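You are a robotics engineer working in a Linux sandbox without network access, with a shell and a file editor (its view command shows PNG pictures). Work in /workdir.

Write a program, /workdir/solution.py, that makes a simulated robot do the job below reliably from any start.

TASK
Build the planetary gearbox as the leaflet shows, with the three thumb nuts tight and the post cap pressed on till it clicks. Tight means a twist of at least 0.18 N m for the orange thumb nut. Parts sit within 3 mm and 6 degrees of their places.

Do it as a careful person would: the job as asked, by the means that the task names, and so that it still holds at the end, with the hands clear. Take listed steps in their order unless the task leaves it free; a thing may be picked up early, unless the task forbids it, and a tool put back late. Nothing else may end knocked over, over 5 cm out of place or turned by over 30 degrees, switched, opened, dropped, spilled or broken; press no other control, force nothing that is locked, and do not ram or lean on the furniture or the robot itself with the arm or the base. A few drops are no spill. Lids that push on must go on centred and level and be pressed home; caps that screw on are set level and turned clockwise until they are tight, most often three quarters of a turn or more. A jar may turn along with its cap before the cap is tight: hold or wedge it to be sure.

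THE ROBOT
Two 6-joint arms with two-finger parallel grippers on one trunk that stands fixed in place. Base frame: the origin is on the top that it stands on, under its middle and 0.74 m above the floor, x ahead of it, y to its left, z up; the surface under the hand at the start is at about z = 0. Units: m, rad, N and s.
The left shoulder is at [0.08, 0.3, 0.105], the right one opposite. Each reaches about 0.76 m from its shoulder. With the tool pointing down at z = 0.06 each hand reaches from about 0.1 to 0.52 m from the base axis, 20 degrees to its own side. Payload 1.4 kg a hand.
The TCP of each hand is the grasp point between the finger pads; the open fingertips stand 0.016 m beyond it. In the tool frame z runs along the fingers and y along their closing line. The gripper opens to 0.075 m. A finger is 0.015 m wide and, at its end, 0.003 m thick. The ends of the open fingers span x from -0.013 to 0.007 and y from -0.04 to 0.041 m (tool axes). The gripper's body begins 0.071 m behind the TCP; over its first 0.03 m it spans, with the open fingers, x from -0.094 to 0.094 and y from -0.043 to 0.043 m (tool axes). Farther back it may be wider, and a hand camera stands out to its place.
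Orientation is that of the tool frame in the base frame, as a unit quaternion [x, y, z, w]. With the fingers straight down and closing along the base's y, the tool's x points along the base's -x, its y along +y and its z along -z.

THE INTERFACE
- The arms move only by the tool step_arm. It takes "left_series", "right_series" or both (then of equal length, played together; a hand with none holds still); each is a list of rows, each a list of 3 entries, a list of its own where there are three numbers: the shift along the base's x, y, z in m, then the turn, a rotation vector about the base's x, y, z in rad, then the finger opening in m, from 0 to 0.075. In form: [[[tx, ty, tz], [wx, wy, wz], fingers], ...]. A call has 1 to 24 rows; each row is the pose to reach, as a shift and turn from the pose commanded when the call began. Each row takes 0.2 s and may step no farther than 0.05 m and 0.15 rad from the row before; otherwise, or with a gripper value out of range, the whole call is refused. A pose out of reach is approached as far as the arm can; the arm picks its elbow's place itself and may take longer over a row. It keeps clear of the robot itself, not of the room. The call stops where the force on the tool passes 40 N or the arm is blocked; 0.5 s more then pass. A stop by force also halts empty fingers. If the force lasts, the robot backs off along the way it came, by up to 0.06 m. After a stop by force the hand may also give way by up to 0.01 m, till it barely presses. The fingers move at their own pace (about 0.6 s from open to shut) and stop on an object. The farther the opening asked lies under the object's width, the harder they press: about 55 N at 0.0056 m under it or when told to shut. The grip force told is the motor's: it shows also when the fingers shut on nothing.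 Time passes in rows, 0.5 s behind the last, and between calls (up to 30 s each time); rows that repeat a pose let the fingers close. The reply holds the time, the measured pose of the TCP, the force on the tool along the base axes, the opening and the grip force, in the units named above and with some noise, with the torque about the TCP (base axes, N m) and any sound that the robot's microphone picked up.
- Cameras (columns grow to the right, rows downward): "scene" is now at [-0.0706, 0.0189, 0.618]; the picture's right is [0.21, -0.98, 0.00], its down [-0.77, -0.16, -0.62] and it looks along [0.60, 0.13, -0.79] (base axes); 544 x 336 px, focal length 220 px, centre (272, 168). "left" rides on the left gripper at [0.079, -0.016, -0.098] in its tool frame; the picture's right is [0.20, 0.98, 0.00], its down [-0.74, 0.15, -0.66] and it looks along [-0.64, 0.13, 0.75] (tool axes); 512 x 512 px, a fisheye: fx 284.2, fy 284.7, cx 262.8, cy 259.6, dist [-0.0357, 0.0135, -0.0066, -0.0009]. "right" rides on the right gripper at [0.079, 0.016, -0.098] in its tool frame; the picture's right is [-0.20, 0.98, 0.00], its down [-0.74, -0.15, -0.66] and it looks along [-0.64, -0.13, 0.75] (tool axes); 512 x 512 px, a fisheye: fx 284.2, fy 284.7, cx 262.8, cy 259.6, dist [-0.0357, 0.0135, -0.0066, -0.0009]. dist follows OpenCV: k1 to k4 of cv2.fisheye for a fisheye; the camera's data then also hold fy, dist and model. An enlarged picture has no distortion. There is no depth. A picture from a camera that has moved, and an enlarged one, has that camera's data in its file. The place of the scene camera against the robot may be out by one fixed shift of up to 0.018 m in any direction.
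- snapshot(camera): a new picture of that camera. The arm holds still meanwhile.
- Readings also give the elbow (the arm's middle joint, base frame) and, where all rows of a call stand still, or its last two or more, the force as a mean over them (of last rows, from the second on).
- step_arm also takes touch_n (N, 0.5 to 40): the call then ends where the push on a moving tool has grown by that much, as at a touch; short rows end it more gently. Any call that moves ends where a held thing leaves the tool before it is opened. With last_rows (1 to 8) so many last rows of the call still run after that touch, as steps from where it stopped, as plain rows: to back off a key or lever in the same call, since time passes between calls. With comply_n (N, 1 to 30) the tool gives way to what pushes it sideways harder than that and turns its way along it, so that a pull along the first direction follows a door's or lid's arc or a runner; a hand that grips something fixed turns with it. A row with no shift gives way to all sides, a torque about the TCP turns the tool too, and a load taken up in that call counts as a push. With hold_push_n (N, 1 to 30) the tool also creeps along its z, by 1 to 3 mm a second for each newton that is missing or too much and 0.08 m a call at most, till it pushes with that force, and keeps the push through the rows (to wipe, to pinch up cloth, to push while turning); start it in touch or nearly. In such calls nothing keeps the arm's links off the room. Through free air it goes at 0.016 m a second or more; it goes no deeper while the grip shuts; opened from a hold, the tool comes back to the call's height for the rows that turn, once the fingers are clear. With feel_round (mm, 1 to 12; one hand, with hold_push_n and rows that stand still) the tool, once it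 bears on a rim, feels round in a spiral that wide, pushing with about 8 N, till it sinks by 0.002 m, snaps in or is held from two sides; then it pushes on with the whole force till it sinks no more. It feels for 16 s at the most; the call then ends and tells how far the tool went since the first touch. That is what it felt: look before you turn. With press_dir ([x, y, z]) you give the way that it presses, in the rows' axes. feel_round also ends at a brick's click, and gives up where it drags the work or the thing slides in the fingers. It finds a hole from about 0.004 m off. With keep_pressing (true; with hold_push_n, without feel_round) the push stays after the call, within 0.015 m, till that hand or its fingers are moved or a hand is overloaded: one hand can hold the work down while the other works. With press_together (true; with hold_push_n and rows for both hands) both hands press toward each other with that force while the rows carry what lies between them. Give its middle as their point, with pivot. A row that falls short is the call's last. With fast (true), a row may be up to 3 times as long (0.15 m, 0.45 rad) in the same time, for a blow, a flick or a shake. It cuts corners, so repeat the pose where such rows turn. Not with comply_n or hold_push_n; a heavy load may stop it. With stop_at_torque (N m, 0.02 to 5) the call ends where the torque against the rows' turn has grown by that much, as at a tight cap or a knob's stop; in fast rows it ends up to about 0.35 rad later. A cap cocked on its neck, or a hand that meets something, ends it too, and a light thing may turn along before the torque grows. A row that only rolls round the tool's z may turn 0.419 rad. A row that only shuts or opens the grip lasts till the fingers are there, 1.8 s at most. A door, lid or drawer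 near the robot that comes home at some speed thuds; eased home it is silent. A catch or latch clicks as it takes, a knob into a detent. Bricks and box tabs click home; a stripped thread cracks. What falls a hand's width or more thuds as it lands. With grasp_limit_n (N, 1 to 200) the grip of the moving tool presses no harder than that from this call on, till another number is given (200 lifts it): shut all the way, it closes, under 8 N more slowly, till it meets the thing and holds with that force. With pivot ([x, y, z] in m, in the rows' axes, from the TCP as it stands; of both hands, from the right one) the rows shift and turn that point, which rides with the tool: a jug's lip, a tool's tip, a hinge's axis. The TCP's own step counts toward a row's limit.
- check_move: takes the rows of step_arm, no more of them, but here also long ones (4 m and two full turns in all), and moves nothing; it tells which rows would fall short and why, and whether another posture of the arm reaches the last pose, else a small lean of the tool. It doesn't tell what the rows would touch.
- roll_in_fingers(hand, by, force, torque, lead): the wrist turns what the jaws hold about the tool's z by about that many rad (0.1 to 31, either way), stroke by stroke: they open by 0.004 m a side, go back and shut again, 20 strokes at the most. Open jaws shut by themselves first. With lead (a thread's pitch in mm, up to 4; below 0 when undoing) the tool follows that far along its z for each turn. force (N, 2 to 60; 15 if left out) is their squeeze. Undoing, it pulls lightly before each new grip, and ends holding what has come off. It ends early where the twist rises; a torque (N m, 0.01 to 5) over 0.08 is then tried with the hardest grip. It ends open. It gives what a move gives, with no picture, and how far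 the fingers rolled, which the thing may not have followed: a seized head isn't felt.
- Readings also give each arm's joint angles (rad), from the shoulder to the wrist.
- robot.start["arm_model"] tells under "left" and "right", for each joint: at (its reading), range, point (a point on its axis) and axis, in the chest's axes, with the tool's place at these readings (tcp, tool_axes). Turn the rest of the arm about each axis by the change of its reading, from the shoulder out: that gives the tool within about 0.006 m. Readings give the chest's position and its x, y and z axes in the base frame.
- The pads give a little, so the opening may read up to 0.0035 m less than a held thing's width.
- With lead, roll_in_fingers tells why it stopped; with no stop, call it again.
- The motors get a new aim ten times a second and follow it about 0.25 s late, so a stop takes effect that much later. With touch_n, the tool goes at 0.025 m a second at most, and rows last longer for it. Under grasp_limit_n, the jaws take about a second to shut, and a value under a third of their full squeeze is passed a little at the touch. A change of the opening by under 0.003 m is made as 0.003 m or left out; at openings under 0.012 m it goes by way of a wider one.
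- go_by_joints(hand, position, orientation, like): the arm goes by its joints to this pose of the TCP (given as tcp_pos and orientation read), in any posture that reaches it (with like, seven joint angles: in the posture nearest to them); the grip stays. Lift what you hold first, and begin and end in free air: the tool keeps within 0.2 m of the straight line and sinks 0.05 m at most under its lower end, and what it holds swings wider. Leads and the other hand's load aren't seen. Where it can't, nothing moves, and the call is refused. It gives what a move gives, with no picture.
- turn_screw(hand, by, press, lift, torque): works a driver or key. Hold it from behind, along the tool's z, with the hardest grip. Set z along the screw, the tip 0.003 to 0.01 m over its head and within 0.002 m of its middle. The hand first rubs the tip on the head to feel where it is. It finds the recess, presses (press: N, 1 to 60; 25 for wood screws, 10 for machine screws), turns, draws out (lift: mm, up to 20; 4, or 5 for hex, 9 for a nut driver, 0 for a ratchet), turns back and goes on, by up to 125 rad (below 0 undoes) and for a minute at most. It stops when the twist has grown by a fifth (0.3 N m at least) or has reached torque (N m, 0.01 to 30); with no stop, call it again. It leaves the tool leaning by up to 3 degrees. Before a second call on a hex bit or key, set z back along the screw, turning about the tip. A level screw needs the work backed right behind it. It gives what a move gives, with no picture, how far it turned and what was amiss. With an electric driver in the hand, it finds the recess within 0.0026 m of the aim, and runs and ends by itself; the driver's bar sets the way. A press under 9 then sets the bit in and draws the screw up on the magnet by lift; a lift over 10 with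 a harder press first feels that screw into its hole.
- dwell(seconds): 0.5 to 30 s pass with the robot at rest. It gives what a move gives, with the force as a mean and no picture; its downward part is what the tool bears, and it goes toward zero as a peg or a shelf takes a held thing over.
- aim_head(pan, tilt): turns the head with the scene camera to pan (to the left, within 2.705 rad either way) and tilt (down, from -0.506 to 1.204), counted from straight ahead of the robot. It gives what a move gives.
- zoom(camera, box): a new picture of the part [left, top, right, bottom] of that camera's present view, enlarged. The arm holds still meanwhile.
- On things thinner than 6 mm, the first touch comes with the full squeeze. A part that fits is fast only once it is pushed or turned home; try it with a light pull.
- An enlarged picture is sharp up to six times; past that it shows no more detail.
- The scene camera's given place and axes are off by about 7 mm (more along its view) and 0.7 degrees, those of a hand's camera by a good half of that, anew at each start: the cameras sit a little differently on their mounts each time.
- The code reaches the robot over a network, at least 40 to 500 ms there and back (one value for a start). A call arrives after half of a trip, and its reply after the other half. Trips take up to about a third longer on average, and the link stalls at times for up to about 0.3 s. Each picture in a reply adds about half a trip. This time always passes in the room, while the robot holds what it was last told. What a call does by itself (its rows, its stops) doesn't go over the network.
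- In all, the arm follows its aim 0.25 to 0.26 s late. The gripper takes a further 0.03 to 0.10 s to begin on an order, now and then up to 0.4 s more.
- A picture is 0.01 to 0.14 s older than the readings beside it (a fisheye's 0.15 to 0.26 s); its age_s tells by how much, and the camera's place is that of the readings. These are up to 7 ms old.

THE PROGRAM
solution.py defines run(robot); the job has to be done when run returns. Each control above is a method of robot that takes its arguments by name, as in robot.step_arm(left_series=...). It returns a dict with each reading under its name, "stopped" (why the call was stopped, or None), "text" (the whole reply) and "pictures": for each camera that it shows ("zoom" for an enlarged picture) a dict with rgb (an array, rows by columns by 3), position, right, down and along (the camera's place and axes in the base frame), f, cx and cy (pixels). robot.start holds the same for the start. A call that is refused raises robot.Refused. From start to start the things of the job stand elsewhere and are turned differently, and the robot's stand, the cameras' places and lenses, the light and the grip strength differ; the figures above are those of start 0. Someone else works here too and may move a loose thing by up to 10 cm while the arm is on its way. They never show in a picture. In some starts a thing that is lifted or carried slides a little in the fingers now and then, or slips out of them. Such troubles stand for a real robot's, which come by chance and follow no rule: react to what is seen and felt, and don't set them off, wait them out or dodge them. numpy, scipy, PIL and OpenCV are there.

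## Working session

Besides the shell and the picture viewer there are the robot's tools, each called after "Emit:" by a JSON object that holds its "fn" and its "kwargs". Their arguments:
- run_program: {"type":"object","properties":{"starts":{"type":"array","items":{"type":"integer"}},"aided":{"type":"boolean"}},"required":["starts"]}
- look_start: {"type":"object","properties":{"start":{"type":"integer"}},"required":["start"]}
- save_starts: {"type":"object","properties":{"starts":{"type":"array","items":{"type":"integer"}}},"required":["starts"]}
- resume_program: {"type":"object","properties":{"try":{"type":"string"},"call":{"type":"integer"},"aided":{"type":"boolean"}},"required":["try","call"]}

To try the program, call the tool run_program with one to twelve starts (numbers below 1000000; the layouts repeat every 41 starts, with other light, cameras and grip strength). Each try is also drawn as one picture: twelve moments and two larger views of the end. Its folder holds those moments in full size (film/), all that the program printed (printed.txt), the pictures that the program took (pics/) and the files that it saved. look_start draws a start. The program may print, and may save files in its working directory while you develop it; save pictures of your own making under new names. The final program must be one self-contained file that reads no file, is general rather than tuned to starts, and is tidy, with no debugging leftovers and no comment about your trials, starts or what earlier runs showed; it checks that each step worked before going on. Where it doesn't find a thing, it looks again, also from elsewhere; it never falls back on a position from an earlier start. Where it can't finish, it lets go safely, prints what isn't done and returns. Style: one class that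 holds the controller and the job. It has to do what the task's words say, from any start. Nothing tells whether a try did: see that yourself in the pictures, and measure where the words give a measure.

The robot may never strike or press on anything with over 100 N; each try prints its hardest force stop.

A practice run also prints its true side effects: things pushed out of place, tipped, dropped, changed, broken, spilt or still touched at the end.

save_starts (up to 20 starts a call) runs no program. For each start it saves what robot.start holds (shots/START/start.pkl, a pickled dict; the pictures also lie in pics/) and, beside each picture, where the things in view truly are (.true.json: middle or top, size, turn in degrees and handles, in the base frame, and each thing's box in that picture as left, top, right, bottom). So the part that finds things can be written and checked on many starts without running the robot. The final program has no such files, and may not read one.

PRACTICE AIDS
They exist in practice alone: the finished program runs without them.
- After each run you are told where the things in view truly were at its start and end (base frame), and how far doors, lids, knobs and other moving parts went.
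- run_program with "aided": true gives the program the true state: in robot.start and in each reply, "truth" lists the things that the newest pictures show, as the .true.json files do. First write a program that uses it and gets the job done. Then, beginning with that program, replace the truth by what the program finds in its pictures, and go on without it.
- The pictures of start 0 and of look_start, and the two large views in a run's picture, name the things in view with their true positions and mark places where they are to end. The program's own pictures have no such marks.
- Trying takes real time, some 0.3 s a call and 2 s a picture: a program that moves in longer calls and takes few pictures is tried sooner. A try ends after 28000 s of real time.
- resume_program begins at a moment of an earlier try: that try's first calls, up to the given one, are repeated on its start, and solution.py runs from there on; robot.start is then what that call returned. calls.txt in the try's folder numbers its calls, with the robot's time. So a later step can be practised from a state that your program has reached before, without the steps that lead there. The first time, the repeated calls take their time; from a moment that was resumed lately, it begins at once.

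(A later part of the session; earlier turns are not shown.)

```bash
cd /workdir; ls; wc -l src/*
```

```text
data
dev
pics
runs
shots
solution.py
src
start0
   108 src/a_math.py
   119 src/b_shape.py
    76 src/c_parts.py
   125 src/d_fit.py
    89 src/e_arm.py
   192 src/f_grid.py
    72 src/g_room.py
    91 src/h_find.py
    93 src/i_kinds.py
   151 src/p_class.py
   164 src/q_travel.py
   101 src/r_look.py
    84 src/s_plan.py
   245 src/t_move.py
    80 src/u_fix.py
   162 src/v_job.py
  1952 total
```

```bash
cd /workdir; cat src/a_math.py src/b_shape.py src/c_parts.py
```

```text
import re
from contextlib import suppress
from itertools import product
from types import SimpleNamespace

import cv2
import numpy as np
from scipy.optimize import least_squares
from scipy.spatial.transform import Rotation

MM = 0.001
UP = np.array([0.0, 0.0, 1.0])


# ---------------------------------------------------------------- poses and cameras

def turn(vector):
    """Rotation matrix of a rotation vector."""
    return cv2.Rodrigues(np.asarray(vector, float).reshape(3, 1))[0]


def turn_vector(matrix):
    return Rotation.from_matrix(matrix[:3, :3]).as_rotvec()


def pose(position=(0, 0, 0), rotation=None):
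    result = np.eye(4)
    result[:3, 3] = position
    if rotation is not None:
        result[:3, :3] = rotation
    return result


def upright(x, y, z=0.0, yaw=0.0):
    return pose((x, y, z), turn((0, 0, yaw)))


def inverse(frame):
    return pose(-frame[:3, :3].T @ frame[:3, 3], frame[:3, :3].T)


def apply(frame, points):
    return np.asarray(points) @ frame[:3, :3].T + frame[:3, 3]


def nudged(frame, step):
    """The frame shifted by step[:3] and turned about its own origin by step[3:], in outer axes."""
    return pose(frame[:3, 3] + step[:3], turn(step[3:]) @ frame[:3, :3])


def difference(goal, frame):
    """The step that nudges frame onto goal."""
    return np.r_[goal[:3, 3] - frame[:3, 3], turn_vector(goal[:3, :3] @ frame[:3, :3].T)]


def yaw_of(frame):
    return np.arctan2(frame[1, 0] - frame[0, 1], frame[0, 0] + frame[1, 1])


def tilt_of(frame):
    return np.arccos(np.clip(frame[2, 2], -1, 1))


def wrapped(angle, period=2 * np.pi):
    return (angle + period / 2) % period - period / 2


def unit(vectors):
    return vectors / (np.linalg.norm(vectors, axis=-1, keepdims=True) + 1e-12)


def camera_pose(picture):
    axes = np.array([picture['right'], picture['down'], picture['along']]).T
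    return pose(picture['position'], Rotation.from_matrix(axes).as_matrix())


def project(picture, points):
    """Array coordinates (column, row) of points that are given in the camera's frame."""
    flat, depth = points[..., :2], points[..., 2:]
    centre = np.array([picture['cx'], picture['cy']]) - 0.5
    if picture.get('model') != 'fisheye':
        return picture['f'] * flat / np.maximum(depth, 1e-3) + centre
    radius = np.linalg.norm(flat, axis=-1, keepdims=True) + 1e-12
    angle = np.arctan2(radius, depth)
    bent = angle * np.polyval([*picture['dist'][::-1], 1], angle ** 2)
    return flat / radius * bent * [picture['f'], picture['fy']] + centre


def rays(picture, pixels):
    """Unit rays in the camera's frame through array coordinates."""
    flat = np.asarray(pixels, float) + 0.5 - [picture['cx'], picture['cy']]
    flat = flat / [picture['f'], picture.get('fy', picture['f'])]
    if picture.get('model') != 'fisheye':
        return unit(np.concatenate([flat, np.ones_like(flat[..., :1])], -1))
    bent = angle = np.linalg.norm(flat, axis=-1, keepdims=True) + 1e-12
    for _ in range(6):
        angle = bent / np.polyval([*picture['dist'][::-1], 1], angle ** 2)
    return np.concatenate([flat / bent * np.sin(angle), np.cos(angle)], -1)


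def sample(image, pixels):
    """Bilinear samples of an image at an array of (column, row) pairs."""
    grid = pixels.astype(np.float32).reshape(-1, 2)
    count = len(grid)
    grid = np.concatenate([grid, np.zeros((-count % 256 or 256, 2), np.float32)]).reshape(-1, 256, 2)
    values = cv2.remap(image, grid, None, cv2.INTER_LINEAR, borderMode=cv2.BORDER_REPLICATE)
    return values.reshape(-1, *image.shape[2:])[:count].reshape(*pixels.shape[:-1], *image.shape[2:])


# ---------------------------------------------------------------- solids
# A loft is a stack of closed outlines (levels by corners by x, y, z), from the bottom up, in mm.

def polar(radius, angle):
    return np.stack(np.broadcast_arrays(radius * np.cos(angle), radius * np.sin(angle)), -1)


def stacked(levels):
    return np.array([np.c_[outline, np.full(len(outline), z)] for outline, z in levels])


def prism(outline, bottom, top):
    return stacked([(outline, bottom), (outline, top)])


def turned(profile, at=(0, 0), sides=48):
    """A round loft from (radius, height) pairs."""
    angles = np.arange(sides) * 2 * np.pi / sides
    return stacked([(polar(radius, angles) + at, z) for radius, z in profile])


def toothed(count, flank, phase=0.0):
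    """Outline of a wheel whose teeth have the flank [(radius, half width), ...], from the inside out."""
    radii, halves = np.array(flank, float).T
    angles = np.arcsin(halves / radii)
    one = np.r_[-angles, angles[::-1]] + phase
    return np.concatenate([polar(np.r_[radii, radii[::-1]], one + k * 2 * np.pi / count) for k in range(count)])


def spoked(count, hub, half, end, length, phase=0.0):
    """Outline of a hub with flat spokes that end in discs."""
    root, neck = np.arcsin(half / hub), np.pi - np.arcsin(min(half / end, 1))
    if end <= half:
        neck = np.pi / 2
    spoke = np.concatenate([polar(end, np.linspace(-neck, neck, 21)) + (length, 0),
                            polar(hub, np.linspace(root, 2 * np.pi / count - root, 3 + 36 // count))])
    return np.concatenate([spoke @ turn((0, 0, phase + k * 2 * np.pi / count))[:2, :2].T for k in range(count)])


def boxed(left, right, near, far, corner=0.0):
    """Outline of a rectangle, with rounded corners if a radius is given."""
    middles = [(right - corner, far - corner), (left + corner, far - corner),
               (left + corner, near + corner), (right - corner, near + corner)]
    steps = np.linspace(0, 1, 7 if corner else 1)
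    return np.concatenate([polar(corner, (k + steps) * np.pi / 2) + middle for k, middle in enumerate(middles)])


def loft_edges(loft, sign):
    """Ends and the two face normals of all edges of a loft; sign is -1 for a hole."""
    onward = np.roll(loft, -1, axis=1)
    sides = sign * unit(np.cross(onward[1:] - loft[:-1], loft[1:] - onward[:-1]))
    cap = np.broadcast_to(UP, (1, *loft.shape[1:]))
    faces = np.concatenate([-cap, sides, cap])
    level = (loft, onward, faces[:-1], faces[1:])
    rising = (loft[:-1], loft[1:], sides, np.roll(sides, 1, axis=1))
    return [np.concatenate([a.reshape(-1, 3), b.reshape(-1, 3)]) for a, b in zip(level, rising)]


def make_model(solids, holes=(), spacing=0.7, cell=0.5):
    """Edge samples (for fitting), voxels (for sight lines) and skin points (for clearance), in m."""
    lofts = [(loft, 1) for loft in solids] + [(loft, -1) for loft in holes]
    start, end, first, second = map(np.concatenate, zip(*[loft_edges(*item) for item in lofts]))
    length = np.linalg.norm(end - start, axis=1)
    marks = np.arange(spacing / 2, length.sum(), spacing)
    edge = np.searchsorted(np.cumsum(length), marks)
    share = (1 - (np.cumsum(length)[edge] - marks) / length[edge])[:, None]
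    points = start[edge] * (1 - share) + end[edge] * share
    low = points.min(0) - 2 * cell
    size = np.ceil((points.max(0) - low) / cell).astype(int) + 3
    voxels = np.zeros(size[::-1], np.uint8)
    for loft, sign in lofts:
        heights = loft[:, 0, 2]
        for layer in range(size[2]):
            z = low[2] + layer * cell
            if heights[0] - (sign < 0) * cell <= z <= heights[-1] + (sign < 0) * cell:
                k = np.clip(np.searchsorted(heights, z), 1, len(heights) - 1)
                part = np.clip((z - heights[k - 1]) / (heights[k] - heights[k - 1] + 1e-9), 0, 1)
                outline = loft[k - 1, :, :2] * (1 - part) + loft[k, :, :2] * part
                corners = np.round((outline - low[:2]) / cell * 16).astype(np.int32)
                cv2.fillPoly(voxels[layer], [corners], int(sign > 0), shift=4)
    core = np.array([cv2.erode(layer, np.ones((3, 3), np.uint8)) for layer in voxels]) > 0
    inner = core & np.roll(core, 1, 0) & np.roll(core, -1, 0)
    skin = np.argwhere((voxels > 0) & ~inner)[:, ::-1] * cell + low
    return SimpleNamespace(
        points=points * MM, along=unit(end - start)[edge], first=first[edge], second=second[edge],
        crease=np.sum(first * second, 1)[edge] < 0.88, voxels=core, low=low * MM, cell=cell * MM,
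        high=(low + (size - 1) * cell) * MM, skin=thinned(skin * MM, 0.7 * MM))


def thinned(points, spacing):
    """One point of each cube of that size."""
    cubes = np.floor((points - points.min(0)) / spacing).astype(np.int64)
    return points[np.unique(cubes @ [1, 1 << 20, 1 << 40], return_index=True)[1]]


def filled(model, points):
    """Whether points in the model's frame lie in its material."""
    index = np.rint((points - model.low) / model.cell).astype(int)
    index = np.clip(index, 0, np.array(model.voxels.shape[::-1]) - 1)
    return model.voxels[index[..., 2], index[..., 1], index[..., 0]]


def hidden_by(model, points, eye):
    """Whether the model blocks the lines from points to the eye, all in the model's frame."""
    way = unit(eye - points)
    bounds = (np.stack([model.low, model.high])[:, None] - points) / np.where(np.abs(way) < 1e-9, 1e-9, way)
    enter = np.maximum(bounds.min(0).max(1), 1.2 * MM)
    leave = np.minimum(bounds.max(0).min(1), np.linalg.norm(eye - points, axis=1))
    hidden = np.zeros(len(points), bool)
    stride = 2 * model.cell
    while True:
        todo = np.flatnonzero((enter < leave) & ~hidden)
        if not len(todo):
            return hidden
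        steps = enter[todo, None] + stride * np.arange(16)
        hidden[todo] = filled(model, points[todo, None] + way[todo, None] * steps[..., None]).any(1)
        enter[todo] += 16 * stride



# ---------------------------------------------------------------- the parts of the kit (mm, standing upright)

THIRDS = np.radians([90, 210, 330])
STUDS, PINS = polar(62.2, THIRDS), polar(30.1, THIRDS + np.pi)
POST_TOP, STUD_TOP, PIN_TOP = 89.0, 78.0, 30.7


def rod(radius, bottom, top, chamfer=0.0, at=(0, 0)):
    tip = [(radius, top - chamfer), (radius - chamfer, top)] if chamfer else [(radius, top)]
    return turned([(radius, bottom), *tip], at, 24 if radius < 6 else 48 if radius < 20 else 96)


def gear(flank, bevelled, phase=0.0):
    middle, end = toothed(12, flank, phase), toothed(12, bevelled, phase)
    return stacked([(end, 0), (middle, 1.6), (middle, 12.4), (end, 14)])


def part_shapes():
    """The solids and the holes of each kind of part."""
    gaps = toothed(36, [(43.5, 2.9), (45.2, 2.35), (48.0, 1.25)])
    wide_gaps = toothed(36, [(43.7, 3.15), (45.2, 2.9), (48.0, 1.8)])
    lobes = [toothed(14, [(12.2 - less, 2.3), (12.6 - less, 1.7), (12.95 - less, 0.6)]) for less in (0, 0.6)]
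    return {
        'base': ([prism(boxed(-70.2, 70.2, -58.2, 76.2, 7.5), 0, 10), rod(4.8, 10, POST_TOP, 1.6),
                  *[rod(2.75, 10, STUD_TOP, 0.85, at) for at in STUDS]], []),
        'bearing': ([turned([(13.9, 0), (15, 1.1), (15, 7.9), (13.9, 9), (12.2, 9), (12.19, 8.7), (8.01, 8.7), (8, 9)])],
                    [turned([(5.95, 0), (5.05, 0.9), (5.05, 8.1), (5.95, 9)])]),
        'carrier': ([prism(spoked(3, 14, 8, 8, 30.1, -np.pi / 2), 0, 7.5),
                     *[rod(4, 7.5, PIN_TOP, 1.6, at) for at in PINS]], [rod(5.2, 0, 7.5)]),
        'ring': ([rod(56.2, 17.3, 30.7, 0.6), *[rod(8.45, 0, 48, 0.6, at) for at in STUDS]],
                 [stacked([(gaps, 17.3), (gaps, 29.3), (wide_gaps, 30.7)]),
                  *[rod(3.35, 0, 48, 0, at) for at in STUDS]]),
        'planet': ([gear([(12.4, 1.86), (14.55, 1.98), (17.05, 0.74)], [(11.9, 0.92), (14.55, 0.48), (15.8, 0.21)]),
                    rod(9.07, 14, 27, 0.63)], [turned([(4.3, 0), (4.3, 26.4), (4.9, 27)])]),
        'sun': ([gear([(12.2, 1.57), (14.1, 2.06), (17.05, 0.73)], [(11.7, 0.8), (14.1, 0.5), (15.85, 0.2)], np.pi / 12),
                 rod(11.67, 14, 41, 0.7), prism(boxed(-8.1, 8.1, -8.1, 8.1), 41, 50)], [rod(5.1, 0, 50)]),
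        'cover': ([prism(spoked(3, 21, 8, 9.5, 62.2, np.pi / 2), 0, 8)],
                  [rod(12.25, 0, 8), *[rod(3.45, 0, 8, 0, at) for at in STUDS]]),
        'nut': ([rod(6, 0, 5.5), stacked([(lobes[0], 5.5), (lobes[0], 15.4), (lobes[1], 16)]), rod(4.35, 15.99, 16.01)],
                [rod(3.3, 0, 16.01)]),
        'crank': ([prism(spoked(1, 15.5, 7, 7.5, 35), 0, 10), rod(7.5, 10, 36, 2, (35, 0))],
                  [prism(boxed(-8.45, 8.45, -8.45, 8.45), 0, 10)]),
        'cap': ([turned([(9.6, 0), (10, 0.4), (10, 9.2), (9.5, 10.15), (10, 11.1), (10, 13.5), (8.5, 15)])], []),
    }


# ---------------------------------------------------------------- the gripper (mm, tool frame)

def finger_shape(grown=0.0):
    """The finger on the side of +y, its pad at y = 0."""
    sections = [(-71, -94, 4, 25), (-57, -94, 4, 25), (-45, -61, 3.3, 21), (-28, -41.5, 2.4, 14),
                (-14, -29.5, 1.6, 8.3), (0, -18, 0.9, 5.7), (15.5 + grown, -4.5, 0, 3)]
    return stacked([(boxed(back - grown, 7 + grown, inner - grown, outer + grown), z)
                    for z, back, inner, outer in sections])


def hull_points(model, fine, coarse):
    return np.concatenate([thinned(model.points, fine), thinned(model.skin, coarse)])


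def make_gripper():
    """Points on a finger and on the rest of the hand, and both fingers a little enlarged, as they block the view."""
    finger = make_model([finger_shape()], cell=1.0)
    body = make_model([prism(boxed(-94, 8, -44, 44), -92, -63), prism(boxed(-15, 80, -24, 24), -128, -114),
                       prism(boxed(73, 107, -33, 33), -131, -96)], cell=2.0)
    grown = finger_shape(2.0)
    return SimpleNamespace(
        finger=hull_points(finger, 2.5 * MM, 6 * MM), body=hull_points(body, 7 * MM, 9 * MM),
        blockers=[make_model([loft], cell=1.0) for loft in (grown, grown[:, ::-1] * [1, -1, 1])])


def hand_points(gripper, opening):
    finger = gripper.finger + (0, opening / 2, 0)
    return np.concatenate([finger, finger * [1, -1, 1], gripper.body])
```

```bash
cd /workdir; cat src/d_fit.py src/e_arm.py src/g_room.py
```

```text
# ---------------------------------------------------------------- fitting a model to pictures
# A view is a picture with the pose of its camera; a body is a model with a pose.

def make_view(picture, frame):
    shades = np.sqrt(picture['rgb'].astype(np.float32) + 8)
    red, green, blue = cv2.split(shades)
    tones = cv2.merge([(red + green + blue) / 3, 1.3 * (red - green), 1.3 * ((red + green) / 2 - blue)])
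    return SimpleNamespace(picture=picture, frame=frame, tones=tones, size=np.array(tones.shape[1::-1]), blurs={})


def blurred(view, sigma):
    if sigma not in view.blurs:
        view.blurs[sigma] = cv2.GaussianBlur(view.tones, (0, 0), sigma)
    return view.blurs[sigma]


def pixels_of(view, points):
    return project(view.picture, apply(inverse(view.frame), points))


def in_view(view, points, margin=4):
    local = apply(inverse(view.frame), points)
    pixels = project(view.picture, local)
    return (local[..., 2] > 0.02) & np.all((pixels > margin) & (pixels < view.size - margin), -1)


def unhidden(view, points, bodies):
    free = np.ones(len(points), bool)
    for model, frame in bodies:
        back = inverse(frame)
        free[free] = ~hidden_by(model, apply(back, points[free]), apply(back, view.frame[:3, 3]))
    return free


def visible_edges(view, model, frame, others=(), most=900):
    """Indices of the model's edge samples that show in the view, and which of them lie on its outline."""
    sight = apply(inverse(frame), view.frame[:3, 3]) - model.points
    first, second = np.sum(model.first * sight, 1) > 0, np.sum(model.second * sight, 1) > 0
    index = np.flatnonzero((first != second) | (model.crease & first))
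    index = index[in_view(view, apply(frame, model.points[index]))]
    index = index[np.linspace(0, len(index) - 1, min(len(index), 2 * most)).astype(int)]
    lifted = model.points[index] + 0.3 * MM * unit(model.first[index] + model.second[index])
    index = index[unhidden(view, apply(frame, lifted), [(model, frame), *others])]
    index = index[np.linspace(0, len(index) - 1, min(len(index), most)).astype(int)]
    return index, first[index] != second[index]


def edge_lines(view, model, frame, index):
    """Points, pixels and unit normals in the picture of some edge samples."""
    points = apply(frame, model.points[index])
    pixels = pixels_of(view, points)
    along = unit(pixels_of(view, points + 0.1 * MM * model.along[index] @ frame[:3, :3].T) - pixels)
    return points, pixels, along[:, ::-1] * [1, -1]


def find_edges(view, pixels, normals, reach):
    """For each line, the offset along its normal to the likeliest edge within reach pixels, and its weight."""
    stride = max(1.0, reach / 6)
    image = blurred(view, round(0.8 * stride, 1))
    offsets = np.arange(-8, 9) * stride * 0.75
    across = pixels[:, None] + normals[:, None] * offsets[:, None]
    aside = normals[:, None, ::-1] * [1, -1] * 1.5 * stride
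    profile = sum(sample(image, across + k * aside) for k in (-1, 0, 1)) / 3
    slope = np.linalg.norm(profile[:, 2:] - profile[:, :-2], axis=2)
    before, middle, after = slope[:, :-2], slope[:, 1:-1], slope[:, 2:]
    shift = 0.5 * (after - before) / np.maximum(2 * middle - before - after, 1e-6)
    where = offsets[2:-2] + np.clip(shift, -0.5, 0.5) * stride * 0.75
    strength = ((middle >= before) & (middle > after)) * middle ** 2 / (middle ** 2 + 0.35 ** 2)
    best = np.argmax(strength * np.exp(-2 * (where / reach) ** 2), 1)
    rows = np.arange(len(pixels))
    return where[rows, best], strength[rows, best]


def slide(view, model, frames, others, reach, axes=np.eye(3)[:2]):
    """Try some poses at all shifts along two axes. Returns the pose that has the most edges on the picture's edges."""
    steps = np.arange(-reach, reach + 1e-6, max(0.6 * MM, reach / 20))
    shifts = np.stack(np.meshgrid(steps, steps), -1).reshape(-1, 2) @ axes
    middle = apply(frames[0], model.points.mean(0))
    moves = pixels_of(view, middle + shifts) - pixels_of(view, middle)
    sigma = round(float(np.clip(0.45 * np.linalg.norm(moves[1] - moves[0]), 1, 4)), 1)
    x, y = (cv2.Sobel(blurred(view, sigma), -1, *order) * sigma / 4 for order in ((1, 0), (0, 1)))
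    xx, xy, yy = (x * x).sum(2), (x * y).sum(2), (y * y).sum(2)
    field = cv2.merge([xx - yy, 2 * xy]) / (xx + yy + 0.3 ** 2)[..., None]
    best = (-np.inf, frames[0])
    for frame in frames:
        index, _ = visible_edges(view, model, frame, others, 260)
        if len(index) >= 10:
            _, pixels, normals = edge_lines(view, model, frame, index)
            doubled = polar(1, 2 * np.arctan2(normals[:, 1], normals[:, 0]))
            scores = np.einsum('spk,pk->s', sample(field, pixels + moves[:, None]), doubled) / (len(index) + 20)
            best = max(best, (scores.max(), pose(shifts[np.argmax(scores)]) @ frame), key=lambda option: option[0])
    return best


def fit_pose(views, model, frame, doubt, others=(), reaches=(12, 8, 5, 3, 2, 2), prior=None):
    """Refine a pose by the edges in the views. doubt holds the six deviations of the prior pose.

    Returns the pose and the share of the model's edges that the pictures confirm."""
    prior = frame if prior is None else prior
    firmness = 1 / np.maximum(np.asarray(doubt, float), 1e-6) ** 2
    confirmed = 0.0
    for stage, reach in enumerate(reaches):
        if stage % 2 == 0:
            chosen = [visible_edges(view, model, frame, others) for view in views]
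        for _ in range(2):
            matrix, vector = np.diag(firmness), firmness * difference(prior, frame)
            hits = []
            for view, (index, outline) in zip(views, chosen):
                if len(index) < 10:
                    continue
                points, pixels, normals = edge_lines(view, model, frame, index)
                offset, strength = find_edges(view, pixels, normals, reach)
                slopes = np.stack([np.sum((pixels_of(view, points + 1e-5 * axis) - pixels) * normals, 1) / 1e-5
                                   for axis in np.eye(3)], 1)
                jacobian = np.c_[slopes, np.cross(points - frame[:3, 3], slopes)]
                weight = strength * np.where(outline, 1, 0.6) / (1 + (offset / (0.35 * reach)) ** 2) ** 2
                weight = weight * 0.4 / reach ** 2
                matrix = matrix + jacobian.T @ (jacobian * weight[:, None])
                vector = vector + jacobian.T @ (weight * offset)
                hits.append(strength * (np.abs(offset) < 1.5))
            frame = nudged(frame, np.linalg.solve(matrix, vector))
            confirmed = np.concatenate(hits).mean() if hits else 0.0
    return frame, confirmed


# ---------------------------------------------------------------- arm kinematics
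# Joint angles: turn of the foot, shoulder, elbow, wrist pitch, wrist side, roll; alike for both arms.

OPEN, STIFFNESS = 0.075, 3500.0
JOINT_PLAY = np.array([0.0018, 0.0035, 0.003, 0.0065, 0.007, 0.008])
JOINT_WEIGHT = np.array([1.0, 1.5, 1.5, 1.0, 1.0, 0.6])
MOST_MISS = np.r_[[1.5 * MM] * 3, [0.015] * 3]
PARKED = np.array([0.0, -0.5, 1.25, 0.9, 0.0, 0.0])


def read_pose(reply, side):
    return pose(reply[side + '_tcp_pos'], Rotation.from_quat(reply[side + '_orientation']).as_matrix())


def arm_geometry(start, side):
    """Link lengths and joint limits from the robot's own model of an arm."""
    model, real = start['arm_model'][side], [0, 1, 3, 4, 5, 6]
    points = np.array(model['point'])[real] + start['chest position']
    axes, at = unit(np.array(model['axis'])[real]), np.array(model['at'])[real]
    tool = np.array(model['tool_axes'])
    tcp = np.array(model['tcp']) + start['chest position']
    signs = np.sign([axes[0, 2], 1, 1, 1, axes[4] @ tool[0], axes[5] @ tool[2]])
    wrist = points[4] + axes[4] * ((points[5] - points[4]) @ axes[4])
    upper, fore = points[2] - points[1], points[3] - points[2]
    bend = np.arccos(unit(upper) @ unit(fore)) - at[2]
    limits = (np.array(model['range'])[real] - [[0], [0], [-bend], [bend], [np.pi / 2], [0]]) * signs[:, None]
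    return SimpleNamespace(
        foot=np.r_[points[0, :2], points[1, 2]], shoulder=np.linalg.norm((points[1] - points[0])[:2]),
        upper=np.linalg.norm(upper), fore=np.linalg.norm(fore), wrist=np.linalg.norm(wrist - points[3]),
        hand=tool @ (tcp - wrist), low=limits.min(1), high=limits.max(1),
        camera=inverse(read_pose(start, side)) @ camera_pose(start['pictures'][side]))


def link_frames(arm, angles):
    """Frames at the shoulder, the elbow, the wrist's pitch joint, the wrist's centre and the TCP."""
    frame = pose(arm.foot, turn((0, 0, angles[0]))) @ pose((arm.shoulder, 0, 0), turn((0, angles[1], 0)))
    frames = [frame]
    for shift, rotation in (((0, 0, arm.upper), turn((0, angles[2], 0))), ((0, 0, arm.fore), turn((0, angles[3], 0))),
                            ((0, 0, arm.wrist), turn((angles[4], 0, 0)) @ turn((0, 0, angles[5]))), (arm.hand, None)):
        frames.append(frames[-1] @ pose(shift, rotation))
    return frames


def forward(arm, angles):
    return link_frames(arm, angles)[-1]


def backward(arm, tool):
    """Joint angles for a pose of the TCP, or None where the links are too short."""
    wrist = tool[:3, 3] - tool[:3, :3] @ arm.hand - arm.foot
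    heading = np.arctan2(wrist[1], wrist[0])
    local = turn((0, 0, -heading)) @ tool[:3, :3]
    pitch = np.arctan2(local[0, 2], local[2, 2]) % (2 * np.pi)
    out = np.hypot(wrist[0], wrist[1]) - arm.shoulder - arm.wrist * np.sin(pitch)
    rise = wrist[2] - arm.wrist * np.cos(pitch)
    cosine = (out ** 2 + rise ** 2 - arm.upper ** 2 - arm.fore ** 2) / (2 * arm.upper * arm.fore)
    if abs(cosine) > 1:
        return None
    elbow = np.arccos(cosine)
    shoulder = np.arctan2(out, rise) - np.arctan2(arm.fore * np.sin(elbow), arm.upper + arm.fore * cosine)
    return np.array([heading, shoulder, elbow, pitch - shoulder - elbow,
                     -np.arcsin(local[1, 2]), np.arctan2(local[1, 0], local[1, 1])])


def jacobian(shape, angles, point):
    """How a point that rides with the tool shifts and turns with each joint."""
    frames = [true_tool(shape, angles + 1e-5 * joint) @ pose(point) for joint in np.eye(7, 6)]
    return np.array([difference(frame, frames[6]) / 1e-5 for frame in frames[:6]]).T


def hand_pose(position, yaw, tilt):
    """The fingers point down, tilted away from the camera's side toward the heading yaw."""
    return pose(position, turn((0, 0, yaw)) @ turn((0, np.pi - tilt, 0)))


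def zoom_box(picture, point, half):
    """The box of a hand camera's picture whose enlargement shows that much round a point of the camera's frame."""
    depth = max(point[2], 0.3 * np.linalg.norm(point))
    centre, half = point[:2] / depth, min(half * np.linalg.norm(point) / depth ** 2, 0.8)
    size, wanted = np.array(picture['rgb'].shape[1::-1]), np.r_[centre - half, centre + half]
    box = np.tile(project(picture, np.r_[centre, 1.0]), 2) + [-20, -20, 20, 20]
    for _ in range(30):
        corners = rays(picture, box[[[0, 1], [2, 1], [0, 3], [2, 3]]] - 0.5)
        corners = corners[:, :2] / np.maximum(corners[:, 2:], 0.1)
        box += (wanted - np.r_[corners.min(0), corners.max(0)]) * picture['f'] * 0.6 / (1 + 1.5 * np.max(wanted ** 2))
        box = np.clip(box, [0, 0, 20, 20], np.r_[size - 20, size])
        box[2:] = np.maximum(box[2:], box[:2] + 20)
    return [round(float(edge), 1) for edge in box]


# ---------------------------------------------------------------- clearance

def table_spots(near, far, right, left):
    return np.stack(np.meshgrid(np.arange(near, far, 0.035), np.arange(right, left, 0.035), 0), -1).reshape(-1, 3)


def relief(bodies, centre, half, cell):
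    """For each millimetre of height, the level distance to anything that high, round a centre."""
    low, count = np.asarray(centre[:2]) - half, int(2 * half / cell)
    heights = np.zeros((count, count), np.uint8)
    for model, frame in bodies:
        points = apply(frame, model.skin)
        index = np.floor((points[:, :2] - low) / cell).astype(int)
        inside = np.all((index >= 0) & (index < count), 1)
        np.maximum.at(heights, tuple(index[inside].T), np.clip(np.rint(points[inside, 2] / MM), 0, 250).astype(np.uint8))
    heights = cv2.morphologyEx(heights, cv2.MORPH_CLOSE, np.ones((2, 2), np.uint8), borderValue=0)
    levels = np.unique(heights)
    layers = [cv2.distanceTransform(np.uint8(heights <= level), cv2.DIST_L2, 5) for level in levels]
    return SimpleNamespace(low=low, cell=cell, layers=(np.minimum(layers, 0.05 / cell) - 0.5) * cell,
                           layer_at=np.searchsorted(levels, np.arange(256), 'right') - 1)


def room_in(land, points):
    """The least level distance from some points to the things that reach as high as they are."""
    index = np.clip(((points[:, :2] - land.low) / land.cell).astype(int), 0, land.layers.shape[1] - 1)
    layer = land.layer_at[np.clip(points[:, 2] / MM, 0, 255).astype(int)]
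    return float(land.layers[layer, index[:, 0], index[:, 1]].min())


HAND_BALLS = np.array([[-44, 0, -115, 34], [-44, 0, -165, 38], [-68, 30, -72, 34], [-68, -30, -72, 34],
                       [-18, 32, -68, 32], [-18, -32, -68, 32], [-15, 0, -25, 36], [0, 0, 0, 20], [35, 0, -120, 18]]) * MM


def arm_balls(shape, angles):
    """Rows of x, y, z and radius that hold the foot and the upper arm, the forearm, and the hand of an arm."""
    shoulder, elbow, pitch, _, tool = shape.stand @ np.array(link_frames(shape, angles * shape.gain + shape.offset))
    column = [[*shape.foot[:2], z, 0.048] for z in (0.03, 0.07, 0.11)]
    column += [[*shape.foot[:2] + (0, y), 0, 0.036] for y in (-0.075, -0.04, 0.04, 0.075)]
    upper = np.linspace([*shoulder[:3, 3], 0.036], [*elbow[:3, 3], 0.046], 7)
    fore = np.linspace([*apply(elbow, (-0.045, 0, 0)), 0.048], [*pitch[:3, 3], 0.042], 7)
    motor = [[*apply(pitch, (out, 0, shape.wrist)), 0.04] for out in (-0.065, 0)]
    camera = [[*apply(tool @ shape.camera, (0, 0, -0.015)), 0.022]]
    return np.r_[column, upper], fore, np.r_[motor, np.c_[apply(tool, HAND_BALLS[:, :3]), HAND_BALLS[:, 3]], camera]


def ball_gap(some, others):
    return np.min(np.linalg.norm(some[:, None, :3] - others[:, :3], axis=2) - some[:, None, 3] - others[:, 3])


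def wrist_place(shape, angles):
    """The wrist's level distance from the foot, and its height."""
    wrist = link_frames(shape, angles)[3][:3, 3]
    return np.linalg.norm((wrist - shape.foot)[:2]), wrist[2]


def with_wrist_at(shape, angles, out, height):
    """A posture like the given one, with the wrist at that distance from the foot and that height, or None."""
    for pitch in np.arange(min(angles[1:4].sum(), np.pi), 2.0, -0.08):
        rotation = turn((0, pitch, 0))
        lifted = backward(shape, pose(np.r_[shape.foot[:2] + (out, 0), height] + rotation @ shape.hand, rotation))
        if lifted is not None and joint_room(shape, lifted) > 0.05:
            return np.r_[angles[0], lifted[1:4], angles[4:]]
    return None


def along_path(corners):
    """A function from 0 to 1 that runs through some postures."""
    corners = np.array(corners)
    marks = np.r_[0, np.cumsum(np.linalg.norm(np.diff(corners, axis=0) * JOINT_WEIGHT, axis=1) + 1e-6)]
    return lambda share: np.array([np.interp(share * marks[-1], marks, column) for column in corners.T])
```

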